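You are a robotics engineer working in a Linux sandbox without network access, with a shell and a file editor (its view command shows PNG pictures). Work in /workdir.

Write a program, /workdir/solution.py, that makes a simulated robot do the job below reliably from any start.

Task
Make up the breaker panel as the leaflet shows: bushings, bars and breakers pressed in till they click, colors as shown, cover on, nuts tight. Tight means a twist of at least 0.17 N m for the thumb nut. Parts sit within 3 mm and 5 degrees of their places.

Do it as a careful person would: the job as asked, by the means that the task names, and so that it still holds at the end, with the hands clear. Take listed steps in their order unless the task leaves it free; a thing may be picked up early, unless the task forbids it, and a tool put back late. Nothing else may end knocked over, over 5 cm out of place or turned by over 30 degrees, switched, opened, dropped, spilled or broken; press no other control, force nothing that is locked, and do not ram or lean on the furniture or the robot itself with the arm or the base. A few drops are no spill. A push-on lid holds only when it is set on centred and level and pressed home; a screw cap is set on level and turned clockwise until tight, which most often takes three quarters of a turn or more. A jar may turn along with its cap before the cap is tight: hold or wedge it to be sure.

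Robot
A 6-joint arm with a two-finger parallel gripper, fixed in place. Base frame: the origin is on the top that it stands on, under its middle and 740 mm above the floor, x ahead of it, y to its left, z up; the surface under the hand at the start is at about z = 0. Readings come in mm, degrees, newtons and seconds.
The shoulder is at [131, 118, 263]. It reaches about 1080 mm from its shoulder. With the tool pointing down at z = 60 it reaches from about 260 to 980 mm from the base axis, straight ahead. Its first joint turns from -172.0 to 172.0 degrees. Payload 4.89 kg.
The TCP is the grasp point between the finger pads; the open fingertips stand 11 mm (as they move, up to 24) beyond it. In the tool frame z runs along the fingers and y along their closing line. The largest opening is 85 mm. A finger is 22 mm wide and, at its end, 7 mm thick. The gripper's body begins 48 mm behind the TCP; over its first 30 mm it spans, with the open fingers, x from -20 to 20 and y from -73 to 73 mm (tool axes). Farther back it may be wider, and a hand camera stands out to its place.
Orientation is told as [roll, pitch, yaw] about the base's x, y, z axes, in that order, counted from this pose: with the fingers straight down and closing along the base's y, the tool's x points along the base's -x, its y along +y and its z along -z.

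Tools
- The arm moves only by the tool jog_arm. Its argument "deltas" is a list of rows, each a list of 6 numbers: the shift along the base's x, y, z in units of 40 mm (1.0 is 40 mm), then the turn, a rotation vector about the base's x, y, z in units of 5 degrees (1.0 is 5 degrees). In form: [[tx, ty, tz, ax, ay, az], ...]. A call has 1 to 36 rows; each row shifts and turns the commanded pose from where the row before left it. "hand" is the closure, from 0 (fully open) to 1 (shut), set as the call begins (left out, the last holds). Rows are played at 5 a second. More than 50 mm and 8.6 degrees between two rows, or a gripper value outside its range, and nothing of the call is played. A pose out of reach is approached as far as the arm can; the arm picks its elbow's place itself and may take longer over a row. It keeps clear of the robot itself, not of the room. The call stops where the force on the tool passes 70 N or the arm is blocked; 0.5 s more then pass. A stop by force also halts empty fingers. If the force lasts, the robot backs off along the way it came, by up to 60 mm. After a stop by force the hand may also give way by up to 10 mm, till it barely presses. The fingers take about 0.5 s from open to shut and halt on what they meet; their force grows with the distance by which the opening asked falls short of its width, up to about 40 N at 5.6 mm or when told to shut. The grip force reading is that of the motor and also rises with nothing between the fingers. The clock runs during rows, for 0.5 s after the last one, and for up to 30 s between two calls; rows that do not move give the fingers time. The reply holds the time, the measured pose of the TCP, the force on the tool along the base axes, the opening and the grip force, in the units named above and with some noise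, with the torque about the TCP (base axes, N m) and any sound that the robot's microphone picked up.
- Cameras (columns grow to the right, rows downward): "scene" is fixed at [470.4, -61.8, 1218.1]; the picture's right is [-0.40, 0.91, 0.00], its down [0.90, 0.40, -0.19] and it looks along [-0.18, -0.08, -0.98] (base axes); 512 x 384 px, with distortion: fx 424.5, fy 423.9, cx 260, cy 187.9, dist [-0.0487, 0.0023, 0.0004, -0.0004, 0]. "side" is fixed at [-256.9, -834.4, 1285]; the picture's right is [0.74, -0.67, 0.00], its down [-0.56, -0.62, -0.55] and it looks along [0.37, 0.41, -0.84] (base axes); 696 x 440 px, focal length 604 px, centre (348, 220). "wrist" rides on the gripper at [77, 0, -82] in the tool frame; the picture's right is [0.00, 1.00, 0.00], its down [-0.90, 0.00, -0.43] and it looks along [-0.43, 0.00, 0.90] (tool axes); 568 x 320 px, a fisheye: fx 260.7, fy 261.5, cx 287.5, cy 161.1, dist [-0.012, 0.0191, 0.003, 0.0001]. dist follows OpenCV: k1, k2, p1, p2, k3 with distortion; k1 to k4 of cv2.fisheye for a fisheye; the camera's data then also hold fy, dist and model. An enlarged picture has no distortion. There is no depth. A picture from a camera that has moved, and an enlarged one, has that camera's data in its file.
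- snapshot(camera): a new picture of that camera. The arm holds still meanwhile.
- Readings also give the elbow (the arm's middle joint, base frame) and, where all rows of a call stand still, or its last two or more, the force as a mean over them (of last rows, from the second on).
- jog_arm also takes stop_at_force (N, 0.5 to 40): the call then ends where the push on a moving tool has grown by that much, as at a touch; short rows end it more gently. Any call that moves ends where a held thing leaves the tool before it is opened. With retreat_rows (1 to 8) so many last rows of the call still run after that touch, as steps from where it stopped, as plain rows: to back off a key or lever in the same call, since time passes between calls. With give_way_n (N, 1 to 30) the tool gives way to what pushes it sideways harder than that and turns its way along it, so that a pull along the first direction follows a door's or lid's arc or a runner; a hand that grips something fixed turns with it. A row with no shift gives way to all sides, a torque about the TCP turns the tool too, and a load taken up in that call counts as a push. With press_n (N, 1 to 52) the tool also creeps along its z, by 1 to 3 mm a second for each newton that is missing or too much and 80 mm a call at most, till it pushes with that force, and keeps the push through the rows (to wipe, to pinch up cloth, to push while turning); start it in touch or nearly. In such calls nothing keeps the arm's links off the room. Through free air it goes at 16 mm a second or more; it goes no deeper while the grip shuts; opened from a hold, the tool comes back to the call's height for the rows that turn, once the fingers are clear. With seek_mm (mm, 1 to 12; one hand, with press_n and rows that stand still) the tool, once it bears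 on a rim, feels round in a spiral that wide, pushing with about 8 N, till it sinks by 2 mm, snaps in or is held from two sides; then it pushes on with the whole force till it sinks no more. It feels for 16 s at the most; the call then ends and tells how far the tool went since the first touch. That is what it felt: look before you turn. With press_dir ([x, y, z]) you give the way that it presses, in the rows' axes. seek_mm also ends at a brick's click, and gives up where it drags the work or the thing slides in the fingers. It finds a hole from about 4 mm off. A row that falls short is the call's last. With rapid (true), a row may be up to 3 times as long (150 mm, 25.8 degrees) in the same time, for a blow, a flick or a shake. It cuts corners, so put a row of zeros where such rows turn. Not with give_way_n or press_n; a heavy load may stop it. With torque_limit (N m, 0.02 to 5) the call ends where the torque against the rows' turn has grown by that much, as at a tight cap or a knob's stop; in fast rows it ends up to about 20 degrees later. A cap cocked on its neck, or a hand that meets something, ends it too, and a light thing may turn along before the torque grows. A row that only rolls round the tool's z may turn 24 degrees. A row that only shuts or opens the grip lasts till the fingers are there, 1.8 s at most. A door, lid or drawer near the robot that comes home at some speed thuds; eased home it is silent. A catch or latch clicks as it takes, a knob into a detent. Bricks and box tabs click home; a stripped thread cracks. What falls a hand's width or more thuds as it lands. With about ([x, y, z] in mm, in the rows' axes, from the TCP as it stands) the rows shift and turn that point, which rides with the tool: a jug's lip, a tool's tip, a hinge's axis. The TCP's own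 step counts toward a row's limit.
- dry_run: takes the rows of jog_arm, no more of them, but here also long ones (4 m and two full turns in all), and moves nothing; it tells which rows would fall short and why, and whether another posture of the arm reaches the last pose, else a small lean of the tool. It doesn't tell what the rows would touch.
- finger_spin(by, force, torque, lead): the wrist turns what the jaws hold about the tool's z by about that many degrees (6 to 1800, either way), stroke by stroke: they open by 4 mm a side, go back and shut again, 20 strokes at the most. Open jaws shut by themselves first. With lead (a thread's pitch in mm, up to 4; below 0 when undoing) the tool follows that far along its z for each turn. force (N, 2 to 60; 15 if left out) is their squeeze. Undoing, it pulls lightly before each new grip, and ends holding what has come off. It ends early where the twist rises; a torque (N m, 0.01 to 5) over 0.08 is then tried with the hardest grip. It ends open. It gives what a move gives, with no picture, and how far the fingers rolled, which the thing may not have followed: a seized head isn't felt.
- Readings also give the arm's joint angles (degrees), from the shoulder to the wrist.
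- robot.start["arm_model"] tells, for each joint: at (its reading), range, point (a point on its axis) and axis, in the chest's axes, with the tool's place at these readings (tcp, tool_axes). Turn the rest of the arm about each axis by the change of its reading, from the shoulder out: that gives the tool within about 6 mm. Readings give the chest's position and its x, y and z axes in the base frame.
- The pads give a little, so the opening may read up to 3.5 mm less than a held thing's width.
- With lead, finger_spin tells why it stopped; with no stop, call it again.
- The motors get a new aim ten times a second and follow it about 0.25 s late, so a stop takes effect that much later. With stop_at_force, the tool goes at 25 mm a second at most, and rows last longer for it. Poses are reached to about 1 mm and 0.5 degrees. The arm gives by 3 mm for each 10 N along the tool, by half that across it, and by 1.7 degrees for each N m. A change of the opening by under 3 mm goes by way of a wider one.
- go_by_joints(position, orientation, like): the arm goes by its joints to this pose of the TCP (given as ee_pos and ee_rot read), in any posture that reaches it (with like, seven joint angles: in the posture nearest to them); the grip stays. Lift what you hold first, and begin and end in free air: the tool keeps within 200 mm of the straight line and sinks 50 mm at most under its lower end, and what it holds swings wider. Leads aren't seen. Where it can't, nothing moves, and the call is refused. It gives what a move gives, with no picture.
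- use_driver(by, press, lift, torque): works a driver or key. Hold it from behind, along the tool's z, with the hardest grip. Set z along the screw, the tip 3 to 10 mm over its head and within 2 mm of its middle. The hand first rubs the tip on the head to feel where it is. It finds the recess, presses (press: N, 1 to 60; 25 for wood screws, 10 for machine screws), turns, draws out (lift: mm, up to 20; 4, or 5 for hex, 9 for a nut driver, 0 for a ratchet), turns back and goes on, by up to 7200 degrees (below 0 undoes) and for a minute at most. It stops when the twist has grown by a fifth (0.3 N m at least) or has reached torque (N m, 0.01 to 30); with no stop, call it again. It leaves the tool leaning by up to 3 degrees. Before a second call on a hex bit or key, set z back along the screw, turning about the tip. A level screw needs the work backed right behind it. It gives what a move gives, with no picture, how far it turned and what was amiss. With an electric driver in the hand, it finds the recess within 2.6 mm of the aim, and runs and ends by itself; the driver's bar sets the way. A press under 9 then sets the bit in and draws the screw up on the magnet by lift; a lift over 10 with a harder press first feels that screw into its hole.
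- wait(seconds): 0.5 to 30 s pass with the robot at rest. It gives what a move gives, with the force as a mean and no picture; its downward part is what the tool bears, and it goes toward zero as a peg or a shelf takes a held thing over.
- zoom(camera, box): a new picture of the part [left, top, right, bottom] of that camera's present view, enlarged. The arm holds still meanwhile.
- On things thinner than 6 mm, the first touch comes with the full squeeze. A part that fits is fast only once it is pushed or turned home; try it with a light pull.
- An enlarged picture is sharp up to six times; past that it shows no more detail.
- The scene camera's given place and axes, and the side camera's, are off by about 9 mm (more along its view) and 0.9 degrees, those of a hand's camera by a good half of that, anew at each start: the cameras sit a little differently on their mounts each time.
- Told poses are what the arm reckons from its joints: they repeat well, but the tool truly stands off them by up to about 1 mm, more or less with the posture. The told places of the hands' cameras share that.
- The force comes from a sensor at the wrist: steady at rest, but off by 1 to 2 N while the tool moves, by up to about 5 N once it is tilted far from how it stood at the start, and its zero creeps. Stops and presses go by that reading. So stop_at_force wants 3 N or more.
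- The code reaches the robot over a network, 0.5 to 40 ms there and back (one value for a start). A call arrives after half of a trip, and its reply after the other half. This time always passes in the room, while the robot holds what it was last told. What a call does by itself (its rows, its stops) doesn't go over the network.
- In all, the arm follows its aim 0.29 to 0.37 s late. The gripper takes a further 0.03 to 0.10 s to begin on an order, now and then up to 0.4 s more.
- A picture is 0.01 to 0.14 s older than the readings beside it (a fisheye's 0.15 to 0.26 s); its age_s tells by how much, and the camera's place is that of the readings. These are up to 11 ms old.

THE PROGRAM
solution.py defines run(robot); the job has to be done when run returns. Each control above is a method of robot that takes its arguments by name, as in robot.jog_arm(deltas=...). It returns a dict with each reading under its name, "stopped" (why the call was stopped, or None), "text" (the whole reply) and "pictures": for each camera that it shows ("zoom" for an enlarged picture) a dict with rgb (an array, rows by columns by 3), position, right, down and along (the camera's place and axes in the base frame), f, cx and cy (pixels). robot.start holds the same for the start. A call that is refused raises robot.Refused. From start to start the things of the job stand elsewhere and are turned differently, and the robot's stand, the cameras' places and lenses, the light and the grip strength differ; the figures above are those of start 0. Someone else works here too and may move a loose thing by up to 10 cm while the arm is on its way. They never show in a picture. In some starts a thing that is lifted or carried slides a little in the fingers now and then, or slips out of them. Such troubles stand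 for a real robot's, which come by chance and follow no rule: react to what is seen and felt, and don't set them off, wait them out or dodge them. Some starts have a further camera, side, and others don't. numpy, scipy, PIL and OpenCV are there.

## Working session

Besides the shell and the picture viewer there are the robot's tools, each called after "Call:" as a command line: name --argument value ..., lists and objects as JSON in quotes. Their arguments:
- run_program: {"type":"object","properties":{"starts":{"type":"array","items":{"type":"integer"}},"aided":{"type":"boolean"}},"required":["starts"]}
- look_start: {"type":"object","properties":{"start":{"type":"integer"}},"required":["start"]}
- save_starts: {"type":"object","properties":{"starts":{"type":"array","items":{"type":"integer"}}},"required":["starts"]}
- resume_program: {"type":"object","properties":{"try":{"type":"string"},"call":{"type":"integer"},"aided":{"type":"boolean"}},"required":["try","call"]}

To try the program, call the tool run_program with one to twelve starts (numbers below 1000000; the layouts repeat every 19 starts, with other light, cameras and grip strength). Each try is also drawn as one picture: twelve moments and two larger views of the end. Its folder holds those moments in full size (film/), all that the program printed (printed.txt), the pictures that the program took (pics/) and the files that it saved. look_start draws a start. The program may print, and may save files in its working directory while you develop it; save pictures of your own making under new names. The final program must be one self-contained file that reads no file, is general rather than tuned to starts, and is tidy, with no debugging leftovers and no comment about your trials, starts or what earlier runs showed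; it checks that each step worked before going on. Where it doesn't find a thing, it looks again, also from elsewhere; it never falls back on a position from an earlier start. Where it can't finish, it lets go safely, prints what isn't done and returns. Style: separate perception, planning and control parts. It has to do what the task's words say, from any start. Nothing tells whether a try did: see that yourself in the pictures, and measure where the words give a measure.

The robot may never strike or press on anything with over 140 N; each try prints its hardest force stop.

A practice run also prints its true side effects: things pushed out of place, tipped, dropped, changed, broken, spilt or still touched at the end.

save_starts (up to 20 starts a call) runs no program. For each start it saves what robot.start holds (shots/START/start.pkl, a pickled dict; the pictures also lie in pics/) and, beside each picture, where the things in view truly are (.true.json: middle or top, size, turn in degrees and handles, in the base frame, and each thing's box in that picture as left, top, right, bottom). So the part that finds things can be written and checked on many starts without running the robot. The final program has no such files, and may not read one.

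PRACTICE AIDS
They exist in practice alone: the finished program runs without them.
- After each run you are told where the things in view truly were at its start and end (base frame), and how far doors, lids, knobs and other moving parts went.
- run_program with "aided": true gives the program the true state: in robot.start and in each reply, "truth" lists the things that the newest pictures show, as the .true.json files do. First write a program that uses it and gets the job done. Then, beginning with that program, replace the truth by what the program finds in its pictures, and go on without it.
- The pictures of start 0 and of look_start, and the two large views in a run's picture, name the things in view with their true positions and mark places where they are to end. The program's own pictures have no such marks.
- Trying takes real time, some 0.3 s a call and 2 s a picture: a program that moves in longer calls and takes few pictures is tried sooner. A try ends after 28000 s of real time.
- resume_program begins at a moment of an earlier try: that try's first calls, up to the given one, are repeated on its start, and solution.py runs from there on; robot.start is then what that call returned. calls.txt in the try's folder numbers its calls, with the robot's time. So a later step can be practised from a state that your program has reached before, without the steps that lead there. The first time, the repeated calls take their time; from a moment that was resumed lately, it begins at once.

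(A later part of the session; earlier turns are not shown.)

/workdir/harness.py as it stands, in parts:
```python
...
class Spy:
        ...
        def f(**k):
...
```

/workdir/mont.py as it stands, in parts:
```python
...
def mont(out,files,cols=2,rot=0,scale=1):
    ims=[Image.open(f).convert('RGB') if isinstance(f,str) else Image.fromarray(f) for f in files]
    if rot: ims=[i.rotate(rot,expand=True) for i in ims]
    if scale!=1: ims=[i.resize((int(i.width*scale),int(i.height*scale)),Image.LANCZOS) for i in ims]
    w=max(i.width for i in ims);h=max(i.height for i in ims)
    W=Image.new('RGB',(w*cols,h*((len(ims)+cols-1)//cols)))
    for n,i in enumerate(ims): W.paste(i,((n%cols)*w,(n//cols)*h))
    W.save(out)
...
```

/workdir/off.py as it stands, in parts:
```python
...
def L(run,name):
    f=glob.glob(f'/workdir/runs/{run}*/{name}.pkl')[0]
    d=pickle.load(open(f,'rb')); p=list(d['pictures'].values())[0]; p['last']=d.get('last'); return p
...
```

```bash
cd /workdir; cat src/d_planning.py src/e_control.py
```

```text
# ======================================================================================
# Planning
# ======================================================================================

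SHOULDER = np.array([60.0, 0.0, 263.0])
UPPER_ARM, FOREARM, SIDE_STEP, WRIST, HAND = 425.0, 392.0, 134.0, 100.0, 242.0
JOINT_LIMITS = np.array([(-160, 160), (-50, 108), (15, 157.5), (-64, 270), (-165, 165), (-171, 171)], float)
MAST_FOOT, MAST_RADIUS = np.array([-80.0, -173.0]), 48.0
HOVER, STROKE = 90.0, 80.0
WALK = np.linspace(0, 1, 6)[:, None]


def joints_for(pose, flipped):
    """The six joint angles for a pose of the tool, with the wrist flipped or not; None if out of range."""
    centre, sign = pose[:3, 3] - HAND * pose[:3, 2] - SHOULDER, -1 if flipped else 1
    radius = np.hypot(*centre[:2])
    if radius < SIDE_STEP + 20:
        return None
    pan = np.degrees(np.arctan2(centre[1], centre[0]) - np.arcsin(SIDE_STEP / radius))
    back = turn("z", -pan)[:3, :3]
    x_axis, y_axis, z_axis = (back @ pose[:3, :3]).T
    link = np.arctan2(sign * z_axis[0], sign * z_axis[2]) - np.pi / 2
    along = np.array([np.sin(link), 0, np.cos(link)])
    out, _, up = back @ centre - WRIST * along
    cosine = (out ** 2 + up ** 2 - UPPER_ARM ** 2 - FOREARM ** 2) / (2 * UPPER_ARM * FOREARM)
    if abs(cosine) > 1:
        return None
    elbow = np.arccos(cosine)
    lift = np.arctan2(out, up) - np.arctan2(FOREARM * np.sin(elbow), UPPER_ARM + FOREARM * cosine)
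    pitch = (np.degrees(lift + elbow - link) + 166) % 360 - 76
    joints = np.array([pan, np.degrees(lift), np.degrees(elbow), pitch, sign * np.degrees(np.arccos(z_axis[1])),
                       np.degrees(np.arctan2(along @ y_axis, -along @ x_axis))])
    return joints if np.all((joints >= JOINT_LIMITS[:, 0]) & (joints <= JOINT_LIMITS[:, 1])) else None


def posture(joints):
    """The tool's pose, and the arm's links from the base outward as rows of balls (x, y, z, radius)."""
    lift, elbow, pitch, swing, roll = np.radians(joints[1:])
    plane, side = turn("z", joints[0])[:3, :3], turn("z", joints[0])[:3, 1]

    def ray(angle):
        return plane @ [np.sin(angle), 0, np.cos(angle)]

    link = lift + elbow + np.pi / 2 - pitch
    bend = SHOULDER + UPPER_ARM * ray(lift)
    wrist = bend + FOREARM * ray(lift + elbow)
    centre = wrist + SIDE_STEP * side + WRIST * ray(link)
    z_axis = np.cos(swing) * side + np.sin(swing) * ray(link + np.pi / 2)
    x_axis = -np.cos(roll) * ray(link) - np.sin(roll) * np.cross(z_axis, ray(link))
    pose = shift(*(centre + HAND * z_axis))
    pose[:3, :3] = np.c_[x_axis, np.cross(z_axis, x_axis), z_axis]
    middle = (bend + wrist) / 2 + 7 * side
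    links = [(SHOULDER - 150 * UP, SHOULDER, 72), (SHOULDER, SHOULDER + 160 * side, 62),
             (SHOULDER + 138 * side, bend + 138 * side, 54), (bend + 27 * side, bend + 147 * side, 55),
             (bend + 7 * side, middle, 38), (middle, wrist + 7 * side, 38), (wrist - 13 * side, wrist + 127 * side, 40),
             (centre - 110 * ray(link), centre, 42), (centre - 25 * z_axis, centre + 80 * z_axis, 42)]
    return pose, np.array([np.c_[start + WALK * (end - start), np.full(len(WALK), radius)] for start, end, radius in links])


def solids(shape):
    """A shape's boxes, with each drum as three boxes turned against each other."""
    found = [(np.eye(4), *box) for box in shape.boxes]
    for (radius, bottom, top), angle in itertools.product(shape.drums, (0, 60, 120)):
        found.append((turn("z", angle), np.array([-radius, -0.58 * radius, bottom]), np.array([radius, 0.58 * radius, top])))
    return found


class Space:
    """Tells how far the arm, with its hand open so wide and what it holds, stays from the things around it."""

    def __init__(self, things, opening, load=None):
        boxes = [(inverse(pose @ place), low, high) for shape, pose in things for place, low, high in solids(shape)]
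        self.frames, self.lows, self.highs = (np.array(column) for column in zip(*boxes))
        self.hand = np.vstack([gripper_shape(opening).points, CAMERA_HOUSING.points])
        if load is not None:
            self.hand = np.vstack([self.hand, apply(load[1], load[0].points[::2])])

    def distances(self, points, chosen=slice(None)):
        frames = self.frames[chosen]
        local = points @ frames[:, :3, :3].transpose(0, 2, 1) + frames[:, None, :3, 3]
        outside = np.maximum(np.maximum(self.lows[chosen, None] - local, local - self.highs[chosen, None]), 0)
        return np.sqrt((outside ** 2).sum(2))

    def clearance(self, joints):
        if joints is None:
            return -1.0
        pose, links = posture(joints)
        hand, outer, inner = apply(pose, self.hand), links[3:].reshape(-1, 4), links[:7].reshape(-1, 4)
        if (np.linalg.norm(outer[:, :2] - MAST_FOOT, axis=1) - outer[:, 3]).min() < MAST_RADIUS:
            return -1.0
        if (np.linalg.norm(hand[::9, None] - inner[:, :3], axis=2) - inner[:, 3]).min() < 15:
            return -1.0
        return float(min((self.distances(outer[:, :3]) - outer[:, 3]).min() - 8, self.hand_gap(pose)))

    def hand_gap(self, pose):
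        hand = apply(pose, self.hand)
        return float(self.distances(hand, self.distances(hand[::25]).min(1) < 110).min(initial=60))

    def gap(self, pose, flipped):
        return self.clearance(joints_for(pose, flipped))

    def lifted(self, pose, height):
        """The pose, raised if need be till the hand and its load are wholly above a height."""
        return raised(pose, max(0.0, height - apply(pose, self.hand)[:, 2].min()))

    def route(self, start, goal, flipped):
        """Legs, each a list of poses, that lead up, across by the joints and down to the goal; None if there are none."""
        for margin, height in itertools.product((20, 8), (95, 125, 155, 190, 230, 280, 340, 410)):
            ends = [self.lifted(pose, height) for pose in (start, goal)]
            first, last = (joints_for(pose, flipped) for pose in ends)
            if first is None or last is None:
                continue
            count = int(max(apart(*ends)[0] / 22, np.abs(last - first).max() / 4)) + 2
            across = [first + share * (last - first) for share in np.linspace(0, 1, count)]
            upright = [raised(low, dz) for low, high in zip((start, goal), ends) for dz in np.arange(30, high[2, 3] - low[2, 3], 30)]
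            if all(self.clearance(joints) >= margin for joints in across) and all(self.gap(pose, flipped) >= 3 for pose in upright):
                return [[ends[0]], [posture(joints)[0] for joints in across], [goal]]
        return None


def camera_station(target, distance, azimuth, slant):
    """The tool's pose at which the camera looks at a target, heading along the azimuth and slanted from straight down."""
    pose = turn("z", azimuth) @ turn("y", 25.4 - slant) @ TOOL_DOWN
    camera = pose @ CAMERA_IN_TOOL
    pose[:3, 3] = np.asarray(target) - distance * camera[:3, 2] - camera[:3, 3]
    return pose


def bearing(point):
    return float(np.degrees(np.arctan2(point[1] - SHOULDER[1], point[0] - SHOULDER[0])))


def grip(kind, yaw, lean=0.0, along=0.0):
    """The tool's pose in a part's frame. It closes along y at yaw 0 and leans about its closing line."""
    height = kind.grip_height + 9 * abs(np.sin(np.radians(lean)))
    return (shift(kind.grip_offset, along, height) @ turn("z", yaw) @ turn("y", lean) @ TOOL_DOWN
            @ shift(z=-fingertip_reach(kind.grip_width)))


def tool_for(goal, held, kind, near):
    """The tool's pose that brings a held part to a goal; of the equal ones, the nearest to a given pose."""
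    angles = np.arange(0, 360, kind.period or 1)
    return min((goal @ turn("z", angle) @ inverse(held) for angle in angles), key=lambda pose: -np.trace(pose[:3, :3].T @ near[:3, :3]))


@dataclass(eq=False)
class Step:
    """A part's place in the panel's frame, and how the tool best stands when it brings the part there."""
    kind: Kind
    label: str
    place: np.ndarray
    yaw: float
    lean: float = 0.0
    done: bool = False


def list_steps(breakers):
    steps = [Step(FEEDER_BUSHING, "in hole 1", shift(*HOLES[0], FLOOR_Z - 7), -143, 22)]
    steps += [Step(CABLE_BUSHING, f"in hole {n + 1}", shift(*HOLES[n], FLOOR_Z - 7), 0) for n in (1, 2, 3)]
    steps += [Step(CABLE_BUSHING, "in hole 5", shift(*HOLES[4], FLOOR_Z - 7), -44, -25)]
    steps += [Step(kind, "in its seat", shift(*seat, FLOOR_Z), -90) for kind, seat in zip((NEUTRAL_BAR, GROUND_BAR), BAR_SEATS)]
    slot = 0
    for kind in breakers:
        steps.append(Step(kind, f"in slot {slot + 1}", shift(0, SLOT_Y[slot:slot + kind.slots].mean(), DECK_Z), -90))
        slot += kind.slots
    steps.append(Step(COVER, "on the studs", shift(z=COVER_Z), -90))
    return steps + [Step(NUT, "on the left stud", shift(0, STUD_Y, NUT_Z), -55, 14),
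                    Step(NUT, "on the right stud", shift(0, -STUD_Y, NUT_Z), -90)]


@dataclass
class Transfer:
    """How a part gets to a goal: the tool's pose in the part's frame and at the goal, and the side that the wrist is on."""
    grasp: np.ndarray
    place: np.ndarray
    flipped: bool
    cost: float


def grasp_choices(step):
    """Triples of a cost, a grasp and the matching pose of the tool in the frame of the place."""
    kind = step.kind
    if kind.period == 0:
        return [(0, grip(kind, yaw, step.lean), grip(kind, step.yaw, step.lean)) for yaw in range(0, 360, 15)]
    leans = {"bar": (0, 10, -10, 20, -20), "breaker": (0, 7, -7, 14, -14, 20, -20)}.get(kind.family, (0,))
    alongs = (0, 15, -15, 30, -30) if kind.family == "bar" else (0,)
    return [(0.5 * abs(lean) + 0.5 * abs(along) + 0.02 * abs(wrap(yaw + spin - step.yaw)),
             grip(kind, yaw, lean, along), turn("z", spin) @ grip(kind, yaw, lean, along))
            for yaw, lean, along, spin in itertools.product((90, -90), leans, alongs, range(0, 360, int(kind.period)))]


def plan_transfer(part, step, goal, space, place_space, flipped):
    """The cheapest way to take a part and bring it to a goal, or None. `flipped` is the wrist's side as it stands."""
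    def gap(room, pose, side, depth):
        return min(room.gap(raised(pose, depth), side), room.gap(room.lifted(raised(pose, HOVER), 115), side))

    transfers = []
    for (cost, grasp, local), side in itertools.product(grasp_choices(step), (False, True)):
        start, end = joints_for(part.pose @ grasp, side), joints_for(goal @ local, side)
        if start is None or end is None or gap(place_space, goal @ local, side, 45) <= 0:
            continue
        room = gap(space, part.pose @ grasp, side, 0)
        if room > 1.5:
            cost += 3 * (side != flipped) + 3 * max(0, 12 - room) + 0.01 * abs(end[5] - start[5])
            transfers.append(Transfer(grasp, goal @ local, side, cost))
    return min(transfers, key=lambda transfer: transfer.cost, default=None)


def plan_strokes(step, panel, space, flipped):
    """The tool's pose at the start of each stroke on a nut, and the side that the wrist is on."""
    middle = 16.0 * np.sign(step.place[1, 3])
    for side, yaw in itertools.product((flipped, not flipped), (-90, 90)):
        arc = [panel @ step.place @ grip(NUT, yaw + middle + spin) for spin in np.linspace(STROKE / 2, -STROKE / 2, 7)]
        if all(space.gap(raised(pose, dz), side) > 0 for pose in arc for dz in (0, 30)):
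            return arc[0], side
    raise Trouble("the hand can't turn the nut")


# ======================================================================================
# Control
# ======================================================================================

class Trouble(Exception):
    """A step did not work out."""


STILL = [0.0] * 6
ROW_UNITS = np.array([40.0] * 3 + [5.0] * 3)


def rows_along(poses, pace):
    """Rows of at most `pace` mm along a chain of poses, with a gentle start and end."""
    lengths = [max(distance / pace, angle / 7.0, 1e-6) for distance, angle in map(apart, poses, poses[1:])]
    marks = np.r_[0, np.cumsum(lengths)]
    shares = np.ones(int(marks[-1]) + 2 if marks[-1] > 1 else 1)
    shares[[0, -1]] = 0.5
    stops = np.minimum(np.r_[0, np.cumsum(shares)] * marks[-1] / shares.sum(), marks[-1])
    chain = np.array(poses)
    places = np.array([np.interp(stops, marks, column) for column in chain[:, :3, 3].T]).T
    turns = Slerp(marks, Rotation.from_matrix(chain[:, :3, :3]))(stops)
    return (np.c_[np.diff(places, axis=0), (turns[1:] * turns[:-1].inv()).as_rotvec(degrees=True)] / ROW_UNITS).tolist()


def closure(opening):
    return float(np.clip(1 - opening / 85.5, 0, 1))


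class Arm:
    """The robot's controls, in terms of poses. It keeps the last reading and notes the sounds."""

    def __init__(self, robot):
        self.robot, self.reading, self.lens = robot, robot.start, Lens()
        self.fisheye = robot.start["pictures"]["wrist"]
        self.offsets, self.sounds = [], []

    @property
    def told_pose(self):
        return shift(*self.reading["ee_pos"]) @ turn("xyz", self.reading["ee_rot"]) @ TOOL_DOWN

    @property
    def offset(self):
        """By how much the camera's told places differ from the tool's; the pictures' frame is the one used."""
        return np.median(self.offsets, axis=0) if self.offsets else np.zeros(3)

    @property
    def pose(self):
        return shift(*self.offset) @ self.told_pose

    @property
    def opening(self):
        return self.reading["grip_width"]

    @property
    def flipped(self):
        return self.reading["joint angles"][5] < 0

    def call(self, control, **arguments):
        try:
            self.reading = getattr(self.robot, control)(**arguments)
        except self.robot.Refused as refusal:
            raise Trouble(f"{control} was refused: {refusal}")
        self.sounds += [line for line in self.reading["text"].splitlines() if line.startswith("heard")]
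        return self.reading["stopped"]

    def heard(self, *words):
        return any(word in sound for sound in self.sounds for word in words)

    def jog(self, rows, **options):
        """Play rows; returns why they were stopped, or None."""
        for start in range(0, len(rows), 36):
            stopped = self.call("jog_arm", deltas=rows[start:start + 36], **options)
            if stopped:
                return stopped
        return None

    def follow(self, legs, pace=45.0, **options):
        """Pass through free air along legs of poses, and check the arrival."""
        rows, here = [], self.pose
        for leg in legs:
            if max(apart(here, leg[-1])) > 0.2:
                rows += rows_along([here, *leg], pace) + [STILL]
                here = leg[-1]
        stopped = self.jog(rows or [STILL], **options)
        distance, angle = apart(self.pose, here)
        if stopped or distance > 6 or angle > 3:
            raise Trouble(f"the arm fell short by {distance:.0f} mm ({stopped or 'out of reach'})")

    def move(self, goal, pace=45.0, **options):
        self.follow([[goal]], pace, **options)

    def rise(self, height, pace=30.0):
        self.move(raised(self.pose, height), pace)

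    def settle(self, goal, tolerance=0.4):
        """Trim away what the joints' friction leaves of a move."""
        for _ in range(4):
            error = difference(self.pose, goal)
            if np.hypot(*error[:2]) < tolerance and abs(error[2]) < 1 and np.abs(error[3:]).max() < 0.5:
                break
            self.jog([(0.6 * error / ROW_UNITS).tolist()])

    def touch(self, goal, force, pace=4.0):
        """Move slowly toward a goal; true if something was touched on the way."""
        return bool(self.jog(rows_along([self.pose, goal], pace), stop_at_force=force))

    def press(self, force, seconds=1.0, **options):
        return self.jog([STILL] * round(5 * seconds), press_n=force, press_dir=[0, 0, -1], **options)

    def ease(self):
        """Take the push off what the hand presses on."""
        if self.reading["force"][2] > 3:
            self.jog(rows_along([self.pose, raised(self.pose, 0.3 * self.reading["force"][2])], 10))

    def set_opening(self, opening):
        self.jog([STILL] * 2, hand=closure(opening))

    def flip(self, goal, joints):
        self.call("go_by_joints", position=(goal[:3, 3] - self.offset).tolist(), like=np.insert(joints, 2, 0).tolist(),
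                  orientation=Rotation.from_matrix((goal @ TOOL_DOWN)[:3, :3]).as_euler("xyz", degrees=True).tolist())

    def picture(self, target, radius):
        """An enlarged view of the things within a radius of a point, taken with the arm at rest."""
        for _ in range(3):
            self.call("wait", seconds=0.5)
            local = apply(inverse(self.pose @ CAMERA_IN_TOOL), target)
            distance, size = np.linalg.norm(local), np.array(self.fisheye["rgb"].shape[1::-1])
            half = np.minimum(np.arctan(radius / distance) * self.fisheye["f"], size * [0.37, 0.5])
            middle = unit(local[:2]) * np.arccos(local[2] / distance) * self.fisheye["f"] + [self.fisheye["cx"], self.fisheye["cy"]]
            middle = np.clip(middle, half, size - half)
            reply = self.robot.zoom(camera="wrist", box=[int(edge) for edge in np.r_[middle - half, middle + half]])
            view = View(reply["pictures"]["zoom"], self.lens, distance)
            drift = difference(self.told_pose @ CAMERA_IN_TOOL, view.told)
            self.offsets.append(drift[:3])
            if np.linalg.norm(drift[:3] - self.offset) < 0.7 and np.linalg.norm(drift[3:]) < 0.25:
                break
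        view.screen(gripper_shape(self.opening), self.pose)
        return view
```

```bash
cd /workdir; cat src/f_job.py; cat build.py harness.py e8.py dev.py t5.py lg.py
```

```text
# ======================================================================================
# The job
# ======================================================================================

TABLE = Shape().box((-1500, 1500), (-1500, 1500), (-50, 0))
PANEL_BLOCK = Shape(40.0).box((-97, 111), (-165, 165), (0, RIM_Z))
SURVEY_STATIONS = [(340, -75), (590, -80), (590, -56), (340, -33), (590, -32), (590, -8), (590, 16), (360, 35)]
CALIBRATION_STATIONS = [(-70, 250, -90, 25), (70, 250, -90, 25), (70, 260, 0, 0), (-70, 260, 0, 15),
                        (-40, 270, 70, 25), (-20, 370, -45, 0)]


class Job:
    def __init__(self, robot):
        self.arm = Arm(robot)
        self.panel = self.leaflet = self.load = None
        self.steps, self.loose, self.fitted = [], [], []

    # ---- what stands where ----

    @property
    def table(self):
        return shift(z=0 if self.panel is None else self.panel[2, 3])

    def fixtures(self):
        known = [(PEDESTAL, np.eye(4)), (PANEL, self.panel), (LEAFLET, self.leaflet)]
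        return [(shape, pose) for shape, pose in known if pose is not None]

    def space(self, opening=None, without=None, table=True):
        things = [(TABLE, self.table)] * table + self.fixtures()
        things += [(part.kind.shape, part.pose) for part in self.loose + self.fitted if part is not without]
        if self.panel is not None:
            things.append((PANEL_BLOCK, self.panel))
        return Space(things, self.arm.opening if opening is None else opening, self.load)

    # ---- getting about ----

    def hub(self, flipped):
        """A pose over the panel at which the wrist has room to flip."""
        place = apply(self.panel, [45, 0, 250])
        return shift(*place) @ turn("z", bearing(place) - 25 + 180 * flipped) @ TOOL_DOWN

    def travel(self, goal, flipped=False, opening=None):
        arm = self.arm
        if flipped != arm.flipped:
            self.travel(self.hub(arm.flipped), arm.flipped)
            arm.flip(self.hub(flipped), joints_for(self.hub(flipped), flipped))
        legs = self.space(max(arm.opening, opening or 0)).route(arm.pose, goal, flipped)
        if legs is None:
            raise Trouble("no clear way for the arm")
        arm.follow(legs, 32.0 if self.load else 45.0, **({} if opening is None else {"hand": closure(opening)}))

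    def look(self, target, radius, distance, azimuth, slant):
        """A view of a point from the wished station, or from the nearest one that the arm can take."""
        space = self.space(85)
        changes = itertools.product((0, 40, 90, 160, 240), (0, 20, -20, 45, -45, 90, -90, 135, -135), (0, 12, -12, -25))
        for farther, around, steeper in sorted(changes, key=lambda c: c[0] + abs(c[1]) + 3 * abs(c[2])):
            station = camera_station(target, distance + farther, azimuth + around, slant + steeper)
            eye = (station @ CAMERA_IN_TOOL)[:3, 3]
            if any(shape.hides(apply(inverse(pose), [target + 0.1 * (eye - target)]), apply(inverse(pose), eye))[0] for shape, pose in self.fixtures()):
                continue
            for flipped in {self.arm.flipped, False}:
                if space.gap(station, flipped) >= 25:
                    self.travel(station, flipped, 85)
                    return self.screened(self.arm.picture(target, radius))
        raise Trouble("no station to look from")

    def screened(self, view):
        view.screen(PEDESTAL, np.eye(4))
        return view

    # ---- finding things ----

    def survey_views(self):
        views = []
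        for radius, azimuth in SURVEY_STATIONS:
            target = apply(shift(*SHOULDER[:2]) @ turn("z", azimuth), [radius, 0, 0])
            views.append(self.look(target, 260, 520, azimuth, 3))
        return views

    def prepare(self):
        """Find the panel, calibrate the camera on it, read the leaflet and take stock of the parts."""
        arm = self.arm
        arm.move(raised(arm.pose, max(0, 400 - arm.pose[2, 3])))
        views = self.survey_views()
        arm.lens.balance(views)
        _, self.panel = find_panel(views)
        _, self.leaflet = find_leaflet(views, self.panel)
        close = [self.look(apply(self.panel, [-10, y, DECK_Z]), 130, distance, heading(self.panel) + azimuth, slant)
                 for y, distance, azimuth, slant in CALIBRATION_STATIONS]
        self.panel = calibrate(close, arm.lens, self.panel)
        _, self.leaflet = find_leaflet(views, self.panel)
        view = self.look(apply(self.leaflet, LEAFLET_VIEW_MIDDLE), 85, 280, heading(self.leaflet), 35)
        self.leaflet, order = read_leaflet(view, self.leaflet)
        self.steps = list_steps(order)
        self.take_stock(views)

    def take_stock(self, views):
        for view in views:
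            view.screen(PANEL_BLOCK, self.panel)
            view.screen(LEAFLET, self.leaflet)
        wanted = [step.kind for step in self.steps if not step.done]
        self.loose = find_parts(views, wanted, self.table, self.panel[:3, 3], 620)

    def inspect(self, part):
        """Look at a loose part from where the hand stands; true if it lies about where it was thought to."""
        view = self.screened(self.arm.picture(part.middle, part.kind.radius + 30))
        seen = refit(view, part.kind, part.pose)
        if seen.score < 0.6:
            seen = max([seen] + find_parts([view], [part.kind], self.table, part.middle, 25), key=lambda one: one.score)
        if seen.score < 0.45:
            return False
        part.pose, part.score = seen.pose, seen.score
        return True

    # ---- taking and bringing ----

    def plan(self, step):
        """The part for a step that is easiest to take, and how to take it."""
        kind, choices = step.kind, []
        place_space = Space(self.fixtures(), kind.grip_width)
        for part in self.loose:
            if part.kind is kind:
                space = self.space(kind.grip_width + 18, without=part, table=False)
                transfer = plan_transfer(part, step, self.panel @ step.place, space, place_space, self.arm.flipped)
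                if transfer:
                    choices.append((transfer.cost + 0.01 * apart(part.pose, self.panel)[0], part, transfer))
        return min(choices, key=lambda choice: choice[0], default=(0, None, None))[1:]

    def pick(self, part, transfer):
        arm, kind = self.arm, part.kind
        opening = kind.grip_width + 18
        self.travel(self.space(opening).lifted(raised(part.pose @ transfer.grasp, HOVER), 95), transfer.flipped, opening)
        if not self.inspect(part):
            raise Trouble(f"the {kind.name} is no longer where it was")
        tool = part.pose @ transfer.grasp
        self.lower(tool)
        arm.set_opening(0)
        if kind.family == "bar" and arm.opening > 6:
            arm.set_opening(kind.grip_width + 3.5)
            arm.touch(raised(tool, -6), 4, pace=1.5)
            arm.set_opening(0)
        if abs(arm.opening - kind.grip_width) > 3.5:
            raise Trouble(f"the fingers missed the {kind.name}")
        held = inverse(arm.pose) @ part.pose
        held[1, 3] -= apply(held, transfer.grasp[:3, 3])[1]
        self.loose.remove(part)
        self.load = (kind.shape, held)
        self.seen = self.look_in_hand(kind, held)
        self.draw_clear()

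    def draw_clear(self):
        """Bring a part that reaches under the robot's pedestal out from under it."""
        arm, space = self.arm, Space([(PEDESTAL, np.eye(4))], self.arm.opening, self.load)
        for dx in (0, 20, 40, 60, 90):
            if all(space.hand_gap(shift(dx, 0, dz) @ arm.pose) > 10 for dz in (50, 75, 100)):
                break
        if dx:
            arm.follow([[raised(arm.pose, 30)], [shift(dx, 0, 30) @ arm.pose]], 15)

    def look_in_hand(self, kind, guess):
        arm = self.arm
        view = arm.picture(apply(arm.pose @ guess, [kind.grip_offset, 0, kind.bounds[1, 2] / 2]), min(kind.radius, 60 if kind is not COVER else 100) + 18)
        seen = find_in_hand(view, kind, arm.pose, guess)
        if seen is None:
            raise Trouble(f"the {kind.name} sits askew in the fingers")
        return seen

    def lower(self, tool):
        """Come straight down to a pose, minding what is in the way."""
        arm = self.arm
        arm.move(raised(tool, arm.pose[2, 3] - tool[2, 3]))
        if arm.touch(tool, 7):
            raise Trouble("the hand met something on its way down")
        arm.settle(tool)

    def bring(self, step, transfer):
        """Carry the held part over its place; returns the tool's pose that puts it there."""
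        arm, kind, goal = self.arm, step.kind, self.panel @ step.place
        self.travel(self.space().lifted(tool_for(goal, self.load[1], kind, transfer.place), 110), transfer.flipped)
        held, seen = self.load[1], self.look_in_hand(kind, self.seen)
        distance, angle = apart(self.seen, seen)
        if distance > 1.0 or angle > 1.5:
            held, self.seen = seen @ inverse(self.seen) @ held, seen
        self.load = (kind.shape, held)
        return tool_for(goal, held, kind, transfer.place)

    def let_go(self, width):
        arm = self.arm
        arm.ease()
        arm.set_opening(width + 7)
        self.load = None
        if arm.touch(self.space().lifted(arm.pose, 105), 12):
            raise Trouble("the hand caught on something on its way up")

    # ---- fitting ----

    def click_in(self, tool):
        """Press what is under the hand down to where the tool's pose says, and make sure that it clicks."""
        arm = self.arm
        arm.sounds.clear()
        arm.touch(raised(tool, -5), 12, pace=2.5)
        for seek in (2.5, 4.0):
            if not arm.heard("snap"):
                arm.press(18, **({"seek_mm": seek} if arm.pose[2, 3] - tool[2, 3] > 2.5 else {}))
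        if not arm.heard("snap"):
            raise Trouble("it didn't click")

    def fit_bushing(self, step, tool):
        self.lower(raised(tool, 11))
        self.click_in(tool)
        self.let_go(step.kind.grip_width)

    def fit_bar(self, step, tool):
        """The wall keeps the holding hand from going all the way down: it leans, lets the bar drop in and then presses on it."""
        arm, goal = self.arm, self.panel @ step.place
        tool = goal @ turn("y", 5) @ inverse(goal) @ tool
        self.lower(raised(tool, 11))
        arm.sounds.clear()
        if arm.touch(raised(tool, 4), 4, pace=1.5) and arm.pose[2, 3] - tool[2, 3] > 6.5:
            arm.press(6, seek_mm=2.5)
        arm.set_opening(step.kind.grip_width + 4.5)
        self.load = None
        tool[:3, 3] = apply(goal, [0, 0, 22]) - fingertip_reach(0) * tool[:3, 2]
        arm.move(raised(tool, 14), 10)
        arm.set_opening(0)
        if not arm.heard("snap"):
            self.click_in(tool)
        self.let_go(0)

    def fit_breaker(self, step, tool):
        """It comes down a little aside, to clear its neighbour."""
        self.lower(raised(shift(*self.panel[:3, 1] * -2) @ tool, 24))
        self.arm.move(raised(tool, 22), 3)
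        self.arm.settle(raised(tool, 22))
        self.click_in(tool)
        self.let_go(step.kind.grip_width + 3)

    def slip_over_studs(self, tool, slack, force):
        """Lower what is held till it is within some slack of its place, feeling round for the studs if it stops short."""
        arm = self.arm
        self.lower(raised(tool, 21))
        arm.touch(raised(tool, -3), force, pace=2.0)
        for seek in (3.0, 6.0):
            if arm.pose[2, 3] - tool[2, 3] > slack:
                arm.press(force, seek_mm=seek)
        if arm.pose[2, 3] - tool[2, 3] > slack:
            raise Trouble("it doesn't go onto the stud")

    def fit_cover(self, step, tool):
        self.slip_over_studs(tool, 3.5, 13)
        self.let_go(step.kind.grip_width)

    def fit_nut(self, step, tool):
        self.slip_over_studs(tool, 8.5, 5)
        self.let_go(step.kind.grip_width)
        self.tighten(step)

    def tighten(self, step):
        """Run a nut down in light strokes that keep clear of the toggles, and then twist it tight."""
        arm, seat = self.arm, self.panel @ step.place
        start, flipped = plan_strokes(step, self.panel, Space(self.fixtures(), 30), arm.flipped)
        self.travel(raised(start, 30), flipped, 30)
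        self.lower(start)
        for _ in range(4):
            height = nut_height(arm.picture(apply(seat, [0, 0, 10]), 28), seat)
            if height is None:
                raise Trouble("the nut isn't on its stud")
            if height < 0.6:
                break
            for _ in range(int(360 * (height - 0.2) / STROKE)):
                arm.jog([STILL] * 2 + [[0, 0, 0, 0, 0, -STROKE / 20]] * 4, hand=closure(NUT.grip_width - 2))
                arm.jog([STILL] * 2 + [(difference(arm.pose, start) / ROW_UNITS * [0.2, 0.2, 0.2, 0, 0, 0.25]).tolist()] * 4, hand=closure(29.5))
        for torque in [0.27] * 6 + [0.22] * 3:
            arm.move(start)
            arm.call("finger_spin", by=STROKE - 5, lead=1.0, torque=torque)
            if "rose to the torque" in arm.reading["text"]:
                break
        else:
            raise Trouble("the nut doesn't get tight")
        arm.move(start)
        height = nut_height(arm.picture(apply(seat, [0, 0, 10]), 28), seat)
        arm.rise(30)
        if height is None or height > 1.5:
            raise Trouble("the nut is tight but not down on the cover")

    def attempt(self, step):
        part, transfer = self.plan(step)
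        self.pick(part, transfer)
        tool = self.bring(step, transfer)
        getattr(self, "fit_" + step.kind.family)(step, tool)
        self.fitted.append(Part(step.kind, self.panel @ step.place))
        step.done = True
"""build.py            -> final solution.py
   build.py exp.py [state.pkl] -> dev solution.py"""
import sys,glob,pickle,base64
s=''.join(open(f).read() for f in sorted(glob.glob('/workdir/src/[a-g]_*.py')))
if len(sys.argv)>1:
    s+=open('/workdir/harness.py').read()
    if len(sys.argv)>2: s+='STATE = pickle.loads(%r)\n'%open(glob.glob(sys.argv[2])[0],'rb').read(); print('resume at',pickle.load(open(glob.glob(sys.argv[2])[0],'rb'))['call'])
    else: s+='STATE = None\n'
    s+='FISH = %r\n'%open('/workdir/runs/013_start7/fish.pkl','rb').read()
    s+=open(sys.argv[1]).read()
compile(s,'solution.py','exec'); open('/workdir/solution.py','w').write(s)


# ---------------------------------------------------------------- dev harness
import pickle, time, os, sys, traceback
np.set_printoptions(suppress=True, linewidth=200, precision=2)
LOG = open('log.txt', 'w')
def log(*a): print(*a, file=LOG, flush=True)
def fmt(p): return f'{p[:3,3].round(2)} {Rotation.from_matrix(p[:3,:3]).as_euler("xyz",degrees=True).round(1)}'
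class Spy:
    def __init__(s, r):
        s.r = r; s.start = r.start; s.Refused = r.Refused; s.n = STATE['call'] if STATE else 0; s.t0 = time.time()
        if STATE:
            s.start = dict(r.wait(seconds=0.5)); s.n += 1
            s.start['pictures'] = {'wrist': dict(pickle.loads(FISH), rgb=np.zeros((320, 568, 3)))}
        s.last = s.start
    def __getattr__(s, name):
        def f(**k):
            s.n += 1
            who = '<'.join(fr.name for fr in traceback.extract_stack()[::-1][1:7] if fr.name not in ('call', 'jog', 'follow', 'run', '<module>', '<listcomp>'))
            try: r = getattr(s.r, name)(**k)
            except Exception as e: log(s.n, name, 'REFUSED', e); raise
            if r.get('truth'): s.last_truth = r['truth']['things'] if isinstance(r['truth'], dict) else r['truth']
            if name in ('zoom', 'snapshot'):
                if 'wrist' in s.start.get('pictures', {}) and not os.path.exists('fish.pkl'): pickle.dump({a: b for a, b in s.start['pictures']['wrist'].items() if a != 'rgb'}, open('fish.pkl', 'wb'))
                d = dict(r); d['last'] = {a: b for a, b in s.last.items() if a != 'pictures'}; d['who'] = who
                pickle.dump(d, open(f'z{s.n:04d}.pkl', 'wb')); log(s.n, name, who, k.get('box'))
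            elif name != 'dry_run':
                s.last = r
                o = {a: (len(b) if a == 'deltas' else round(b, 2) if isinstance(b, float) else b) for a, b in k.items() if a not in ('press_dir', 'like', 'position', 'orientation')}
                x = [l for l in r['text'].split('\n') if not l.startswith(('joint', 'elbow', 'chest', 'ee_', 'time', 'force:', 'ft_', 'grip', 'mean force'))]
                log(s.n, name[:3], who[:44], str(o).replace("'", ''), f"t{r['time']:.0f}", r['ee_pos'], r['ee_rot'], 'F', r.get('mean force', r['force']), 'M', r['ft_torque'], 'w', r['grip_width'], ' | '.join(x))
            return r
        return f
ALLK = {k.name: k for k in [COVER, NUT, FEEDER_BUSHING, CABLE_BUSHING, NEUTRAL_BAR, GROUND_BAR, *BREAKERS.values()]}
def save(job, name):
    d = dict(mount=job.arm.lens.mount, white=job.arm.lens.white, offsets=job.arm.offsets, panel=job.panel, leaflet=job.leaflet,
             order=[s.kind.name for s in job.steps if s.kind.slots], done=[s.done for s in job.steps], call=job.arm.robot.n,
             loose=[(p.kind.name, p.pose, p.score) for p in job.loose], fitted=[(p.kind.name, p.pose, p.score) for p in job.fitted],
             load=job.load and ([k.name for k in ALLK.values() if k.shape is job.load[0]][0], job.load[1]), seen=getattr(job, 'seen', None))
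    pickle.dump(d, open(f'state_{name}.pkl', 'wb')); log('SAVED', name, 'at call', d['call'], 'real', round(time.time() - job.arm.robot.t0))
def restore(job, d):
    job.arm.lens.mount, job.arm.lens.white, job.arm.offsets, job.panel, job.leaflet = (d[k] for k in ('mount', 'white', 'offsets', 'panel', 'leaflet'))
    job.steps = list_steps([ALLK[n] for n in d['order']])
    for s, x in zip(job.steps, d['done']): s.done = x
    job.loose = [Part(ALLK[n], p, s) for n, p, s in d['loose']]; job.fitted = [Part(ALLK[n], p, s) for n, p, s in d['fitted']]
    job.seen = d.get('seen'); job.load = d.get('load') and (ALLK[d['load'][0]].shape, d['load'][1])
def part_in_panel(job):
    p = inverse(job.panel) @ job.arm.pose @ job.load[1]; return f'{p[:3,3].round(2)} tilt {tilt(p):.1f}'
def profile(job, n, step=1.0, limit=30):
    arm = job.arm; arm.call('wait', seconds=0.5); f0 = np.array(arm.reading['mean force'] if 'mean force' in arm.reading else arm.reading['force']); out = []
    for i in range(n):
        arm.sounds.clear(); arm.jog([[0, 0, -step / 40, 0, 0, 0], STILL, STILL])
        f = np.array(arm.reading.get('mean force', arm.reading['force'])) - f0
        z = (inverse(job.panel) @ arm.pose @ job.load[1])[2, 3]
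        out.append(f'{z:.1f}:{f.round(0).astype(int).tolist()}' + ''.join(arm.sounds))
        if abs(f[2]) > limit: break
    print(' '.join(out).replace(', ', ','))
def held_picture(job, kind):
    return job.arm.picture(apply(job.arm.pose @ job.load[1], kind.bounds.mean(0)), min(kind.radius, 45) + 18)

_fih = find_in_hand
def find_in_hand(view, kind, tool, held):
    r = _fih(view, kind, tool, held); log('   IN HAND', kind.name, None if r is None else difference(held, r)); return r
_insp = Job.inspect
def inspect(self, part):
    p = part.pose; r = _insp(self, part); log('   INSPECT', part.kind.name, r, round(part.score, 2), fmt(part.pose), difference(p, part.pose)[[0, 1, 5]]); return r
Job.inspect = inspect

_nh = nut_height
def nut_height(view, seat):
    r = _nh(view, seat); log('   NUT', r); return r
def drop_data(job, step, n):
    arm = job.arm; at = arm.pose[:3, 3].copy(); job.load = None; kind = step.kind
    arm.rise(40)
    vs = [job.look([at[0], at[1], 20], 190, 340, bearing(at) + az, sl) for az, sl in ((0, 5), (-60, 28), (60, 28))]
    tr = [t for t in arm.robot.last_truth if kind.name in t['name']]
    known = job.loose + job.fitted
    tr = [t for t in tr if all(np.hypot(*(p.middle[:2] - t['centre'][:2])) > 6 for p in known if p.kind is kind)]
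    print('  DROP', kind.name, 'tool', at.round(), 'truth', [(t['centre'], t['yaw'], t['tilt']) for t in tr])
    pickle.dump(dict(kind=kind.name, at=at, truth=arm.robot.last_truth, call=arm.robot.n), open(f'drop{n}.pkl', 'wb'))
    for t in tr[:1]:
        for az, sl in ((-35, 22), (35, 22)): job.look(t['centre'], kind.radius + 40, 230, bearing(t['centre']) + az, sl)
    save(job, f'drop{n}')
    found = find_parts(vs, [kind], job.table, at, 200, known)
    job.loose += found
    return bool(found)
def run(robot):
    job = Job(Spy(robot)); arm = job.arm
    job.prepare(); save(job, 'ready'); print('found', len(job.loose)); n = 0
    for i, step in enumerate(job.steps):
        for k in range(3):
            log('STEP', i, step.kind.name)
            try:
                if job.plan(step)[0] is None: print(i, 'no plan'); break
                job.attempt(step); break
            except Trouble as t:
                log('TROUBLE', t); print(i, str(t)[:70])
                try:
                    if 'left the tool' in str(t) or (job.load and arm.opening < 2):
                        n += 1
                        if not drop_data(job, step, n): break
                    elif job.load: raise
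                    elif 'no longer' in str(t):
                        job.take_stock(job.survey_views()); print('restock', len(job.loose))
                    else:
                        arm.rise(60); break
                except Trouble as t:
                    print('END', t); return
        if i < 16: job.look(apply(job.panel, [0, 0, 40]), 200, 330, 0, 8)
        save(job, f's{i}')
    print('done', sum(s.done for s in job.steps), 'real', round(time.time() - arm.robot.t0))
import glob,pickle,time,sys
for f in sorted(glob.glob('/workdir/src/[a-g]_*.py')): exec(compile(open(f).read(),f,'exec'))
from mont import mont
from off import L
np.set_printoptions(suppress=True,linewidth=170,precision=2)
def toolpose(r): return shift(*r['ee_pos'])@turn('xyz',r['ee_rot'])@TOOL_DOWN
def view(run,name,lens,dist):
    p=L(run,name); return View(p,lens,dist,[(gripper_shape(p['last']['grip_width']),toolpose(p['last'])),(PEDESTAL,np.eye(4))])
def draw(v,items,im=None):
    im=(np.clip(v.rgb/v.lens.white*170,0,255)*(.6+.4*(v.weights()>0)[...,None])).astype('u1').copy() if im is None else im
    for sh,pose in items:
        for u in v.project(visible_outline(v,sh,pose)[0]): cv2.circle(im,(int(u[0]*16),int(u[1]*16)),14,(0,255,0),-1,cv2.LINE_AA,4)
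    return im
def fmt(p): return f'{p[:3,3].round(2)} {heading(p):.2f}'
ALLK = {k.name: k for k in [COVER, NUT, FEEDER_BUSHING, CABLE_BUSHING, NEUTRAL_BAR, GROUND_BAR, *BREAKERS.values()]}
def state(run,name):
    d=pickle.load(open(glob.glob(f'/workdir/runs/{run}*/state_{name}.pkl')[0],'rb')); d['lens']=Lens(d['mount'],d['white']); d['off']=np.median(d['offsets'],0); return d
def zview(run,n,d,point=None,dist=None):
    p=L(run,f'z{n:04d}'); T=shift(*d['off'])@toolpose(p['last'])
    v=View(p,d['lens'],dist or np.linalg.norm(np.array(p['position'])-(apply(T,point) if point is not None else 0)),[(gripper_shape(p['last']['grip_width']),T),(PEDESTAL,np.eye(4))]); return v,T
from dev import *
from collections import Counter
class R: 
    start={'pictures':{'wrist':None}}
def mk(run,name,**rd):
    d=state(run,name); j=Job(R); j.panel,j.leaflet=d['panel'],d['leaflet']; j.steps=list_steps([ALLK[n] for n in d['order']])
    j.loose=[Part(ALLK[n],p,s) for n,p,s in d['loose']]; j.fitted=[Part(ALLK[n],p,s) for n,p,s in d['fitted']]; j.arm.reading=rd; return j,d
for s in (5,10):
    j,d=mk(f'022_start{s}','ready'); print(s,fmt(j.panel),d['mount'][:3,3],Counter(x.kind.name for x in j.steps)-Counter(p.kind.name for p in j.loose),[(p.kind.name[:6],round(p.score,2)) for p in j.loose if p.score<.6])
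for s,name,i in ((5,'ready',0),(6,'s6',7),(10,'s6',7)):
    j,d=mk(f'022_start{s}',name,**{'joint angles':[0]*7,'grip_width':45}); st=j.steps[i]; part,T=j.plan(st); print(s,T.flipped,fmt(part.pose),fmt(T.place@TOOL_DOWN))
    if s==5: a,b=j.hub(True),raised(part.pose@T.grasp,HOVER); sp=j.space(85)
    else: j.loose.remove(part); j.load=(part.kind.shape,inverse(T.grasp)); sp=j.space(); a,b=part.pose@T.grasp,sp.lifted(T.place,110)
    for h in (95,125,155,190,230,280):
        e=[sp.lifted(p,h) for p in (a,b)]; f,l=(joints_for(p,T.flipped) for p in e)
        print(h,f,l,None if f is None or l is None else [round(sp.clearance(f+k*(l-f))) for k in np.linspace(0,1,9)],[round(sp.gap(raised(p,dz),T.flipped)) for p in (a,b) for dz in (30,60,90)])
import sys,re,glob
run,a,b=sys.argv[1],int(sys.argv[2]),int(sys.argv[3]); n=0
for l in open(glob.glob(f'/workdir/runs/{run}/log.txt')[0]):
    m=re.match(r'(\d+) ',l)
    if m: n=int(m[1])
    if not a<=n<=b or re.match(r'\d+ (wai picture|zoom)',l): continue
    l=re.sub(r'stops so far[^|]*N( \| )?','',l.strip()); l=re.sub(r'; the commanded pose[^|]*','',l); l=l.replace('the force on the tool changed by as much as was asked','touch').replace('stopped in ','')
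    l=re.sub(r'^(\d+) jog ','\\1 ',l); l=re.sub(r'^(\d+ \w+(<\w+)?)<\S*','\\1',l); l=l.replace(', ',',').replace('deltas: ','n').replace('stop_at_force: ','sf')
    if len(sys.argv)<5: l=re.sub(r' M \[[^]]*\]','',l)
    print(re.sub(r' +',' ',l)[:230])
```

View /workdir/start0/pics/000_scene.png

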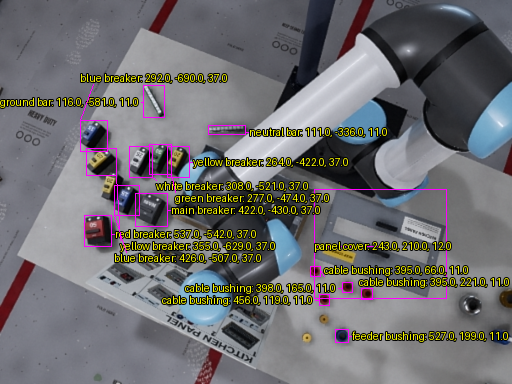

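```bash
cd /workdir; cat off.py mont.py; ls runs | tail -20; ls runs/022_start0 | grep -v '^z' ; du -sh runs; df -h /workdir | tail -1; nproc; free -m; python -c "import cv2,scipy,numpy;print(cv2.__version__,scipy.__version__,numpy.__version__)"
```

```text
import pickle, numpy as np, cv2, glob
from mont import mont
def L(run,name):
    f=glob.glob(f'/workdir/runs/{run}*/{name}.pkl')[0]
    d=pickle.load(open(f,'rb')); p=list(d['pictures'].values())[0]; p['last']=d.get('last'); return p
from scipy.spatial.transform import Rotation as Rot
from scipy.optimize import least_squares
class V:
    def __init__(s,p,cal=np.zeros(6)):
        s.p=p; s.rgb=p['rgb']; s.f,s.cx,s.cy=p['f'],p['cx'],p['cy']
        R=np.array([p['right'],p['down'],p['along']]); u,_,vt=np.linalg.svd(R); s.R0=u@vt; s.t0=np.array(p['position'],float); s.set(cal)
    def set(s,cal):
        s.R=Rot.from_rotvec(np.radians(cal[3:6])).as_matrix()@s.R0; s.t=s.t0+s.R0.T@cal[:3]; return s
    def proj(s,P):
        q=(np.asarray(P,float)-s.t)@s.R.T
        return q[...,:2]/q[...,2:]*s.f+[s.cx-.5,s.cy-.5]
    def ray(s,uv):
        uv=np.asarray(uv,float); d=np.concatenate([(uv-[s.cx-.5,s.cy-.5])/s.f,np.ones(uv.shape[:-1]+(1,))],-1)@s.R
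        return d/np.linalg.norm(d,axis=-1,keepdims=True)
    def onz(s,uv,z):
        d=s.ray(uv); return s.t+d*((z-s.t[2])/d[...,2:])
    def ortho(s,c,half,z,res=4,yaw=0):
        """picture as seen from the robot: up=+x, left=+y"""
        n0,n1=int(2*half[0]*res),int(2*half[1]*res)
        a=half[0]-(np.arange(n0)+.5)/res; b=half[1]-(np.arange(n1)+.5)/res
        A,B=np.meshgrid(a,b,indexing='ij'); cs,sn=np.cos(np.radians(yaw)),np.sin(np.radians(yaw))
        P=np.stack([c[0]+cs*A-sn*B,c[1]+sn*A+cs*B,np.full(A.shape,z*1.)],-1)
        uv=s.proj(P).astype('f4'); return cv2.remap(s.rgb,uv[...,0],uv[...,1],cv2.INTER_CUBIC)
def tri(views,uvs):
    A=np.zeros((3,3));b=np.zeros(3)
    for v,u in zip(views,uvs):
        d=v.ray(u);M=np.eye(3)-np.outer(d,d);A+=M;b+=M@v.t
    P=np.linalg.solve(A,b); return P,[float(np.linalg.norm(v.proj(P)-u).round(1)) for v,u in zip(views,uvs)]
def grid(o,c,half,res,step=10):
    o=o.copy()
    for x in np.arange(np.ceil((c[0]-half[0])/step)*step,c[0]+half[0],step):
        i=int(round((c[0]+half[0]-x)*res-.5)); o[i:i+1]=o[i:i+1]*.6+np.array([0,100,0]); cv2.putText(o,f'{x:.0f}',(0,i),0,.4,(255,255,0),1)
    for y in np.arange(np.ceil((c[1]-half[1])/step)*step,c[1]+half[1],step):
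        j=int(round((c[1]+half[1]-y)*res-.5)); o[:,j:j+1]=o[:,j:j+1]*.6+np.array([0,100,0]); cv2.putText(o,f'{y:.0f}',(j,10),0,.4,(255,255,0),1)
    return o
def sweep(vs,c,half,zs,res=3):
    out=[]
    for z in zs:
        G=[]
        for v in vs:
            g=cv2.cvtColor(v.ortho(c,half,z,res),cv2.COLOR_RGB2GRAY).astype('f4'); g=np.log(g+10); g=cv2.GaussianBlur(g,(0,0),1)-cv2.GaussianBlur(g,(0,0),3); G.append(g.ravel()/np.linalg.norm(g))
        G=np.array(G); out.append((np.linalg.norm(G.sum(0))**2-len(G))/(len(G)*(len(G)-1)))
    out=np.array(out); return float(zs[out.argmax()]),round(float(out.max()),2)
import sys
from PIL import Image
def mont(out,files,cols=2,rot=0,scale=1):
    ims=[Image.open(f).convert('RGB') if isinstance(f,str) else Image.fromarray(f) for f in files]
    if rot: ims=[i.rotate(rot,expand=True) for i in ims]
    if scale!=1: ims=[i.resize((int(i.width*scale),int(i.height*scale)),Image.LANCZOS) for i in ims]
    w=max(i.width for i in ims);h=max(i.height for i in ims)
    W=Image.new('RGB',(w*cols,h*((len(ims)+cols-1)//cols)))
    for n,i in enumerate(ims): W.paste(i,((n%cols)*w,(n//cols)*h))
    W.save(out)
if __name__=='__main__':
    mont(sys.argv[1],sys.argv[5:],int(sys.argv[2]),int(sys.argv[3]),float(sys.argv[4]))
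014_start7
015_start7
016_start7
017_start7
018_start7
019_start7
020_start7
021_start7
022_start0
022_start1
022_start10
022_start11
022_start12
022_start2
022_start3
022_start4
022_start5
022_start6
022_start8
022_start9
calls.txt
drop1.pkl
drop2.pkl
film
film.png
fish.pkl
log.txt
pics
printed.txt
solution.py
state_drop1.pkl
state_drop2.pkl
state_ready.pkl
state_s0.pkl
state_s1.pkl
state_s10.pkl
state_s2.pkl
state_s3.pkl
state_s4.pkl
state_s5.pkl
state_s6.pkl
state_s7.pkl
state_s8.pkl
state_s9.pkl
1.6G	runs
/dev/vda        252G  3.0G   79G   4% /
2
               total        used        free      shared  buff/cache   available
Mem:            3984         354        3548          13         304        3630
Swap:              0           0           0
4.12.0 1.16.1 2.3.5
```

```bash
cd /workdir; cat > t.py <<'E'
from dev import *
ims=[]
for run,a,b in (('022_start0',331,343),('022_start12',214,226),('022_start4',181,193)):
    fs=[f for f in sorted(glob.glob(f'runs/{run}/z*.pkl')) if a<=int(f[-8:-4])<=b]
    print(run,[f[-8:-4] for f in fs],[L(run+'/..//'+run,f[-9:-4])['rgb'].shape for f in fs])
    x=[L(run+'/..//'+run,f[-9:-4])['rgb'] for f in fs]
    ims+=[cv2.resize(i,None,fx=420/i.shape[0],fy=420/i.shape[0]) for i in (x[0],x[-2],x[-1])]
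mont('v/a.png',ims,3)
E
python t.py; grep -h DROP runs/022_start*/printed.txt
```

```text
022_start0 ['0331', '0334', '0337', '0340', '0343'] [(568, 568, 3), (568, 568, 3), (568, 568, 3), (568, 568, 3), (568, 568, 3)]
022_start12 ['0214', '0217', '0220', '0223', '0226'] [(568, 568, 3), (568, 568, 3), (568, 568, 3), (568, 568, 3), (568, 568, 3)]
022_start4 ['0181', '0184', '0187', '0190', '0193'] [(568, 568, 3), (568, 568, 3), (568, 568, 3), (568, 568, 3), (568, 568, 3)]
  DROP blue breaker tool [ 423. -500.  204.] truth [([449.0, -520.0, 37.0], -79.0, 0)]
  DROP blue breaker tool [ 294. -192.  203.] truth [([259.0, -240.0, 50.0], 180.0, 84)]
  DROP ground bar tool [ 227. -259.  110.] truth [([215.0, -259.0, 36.0], -81.0, 25)]
  DROP blue breaker tool [ 384. -506.  202.] truth [([391.0, -509.0, 37.0], -97.0, 0)]
  DROP neutral bar tool [  89. -362.  164.] truth [([21.0, -381.0, 8.0], -112.0, 90)]
  DROP yellow breaker tool [ 415. -540.  209.] truth []
```

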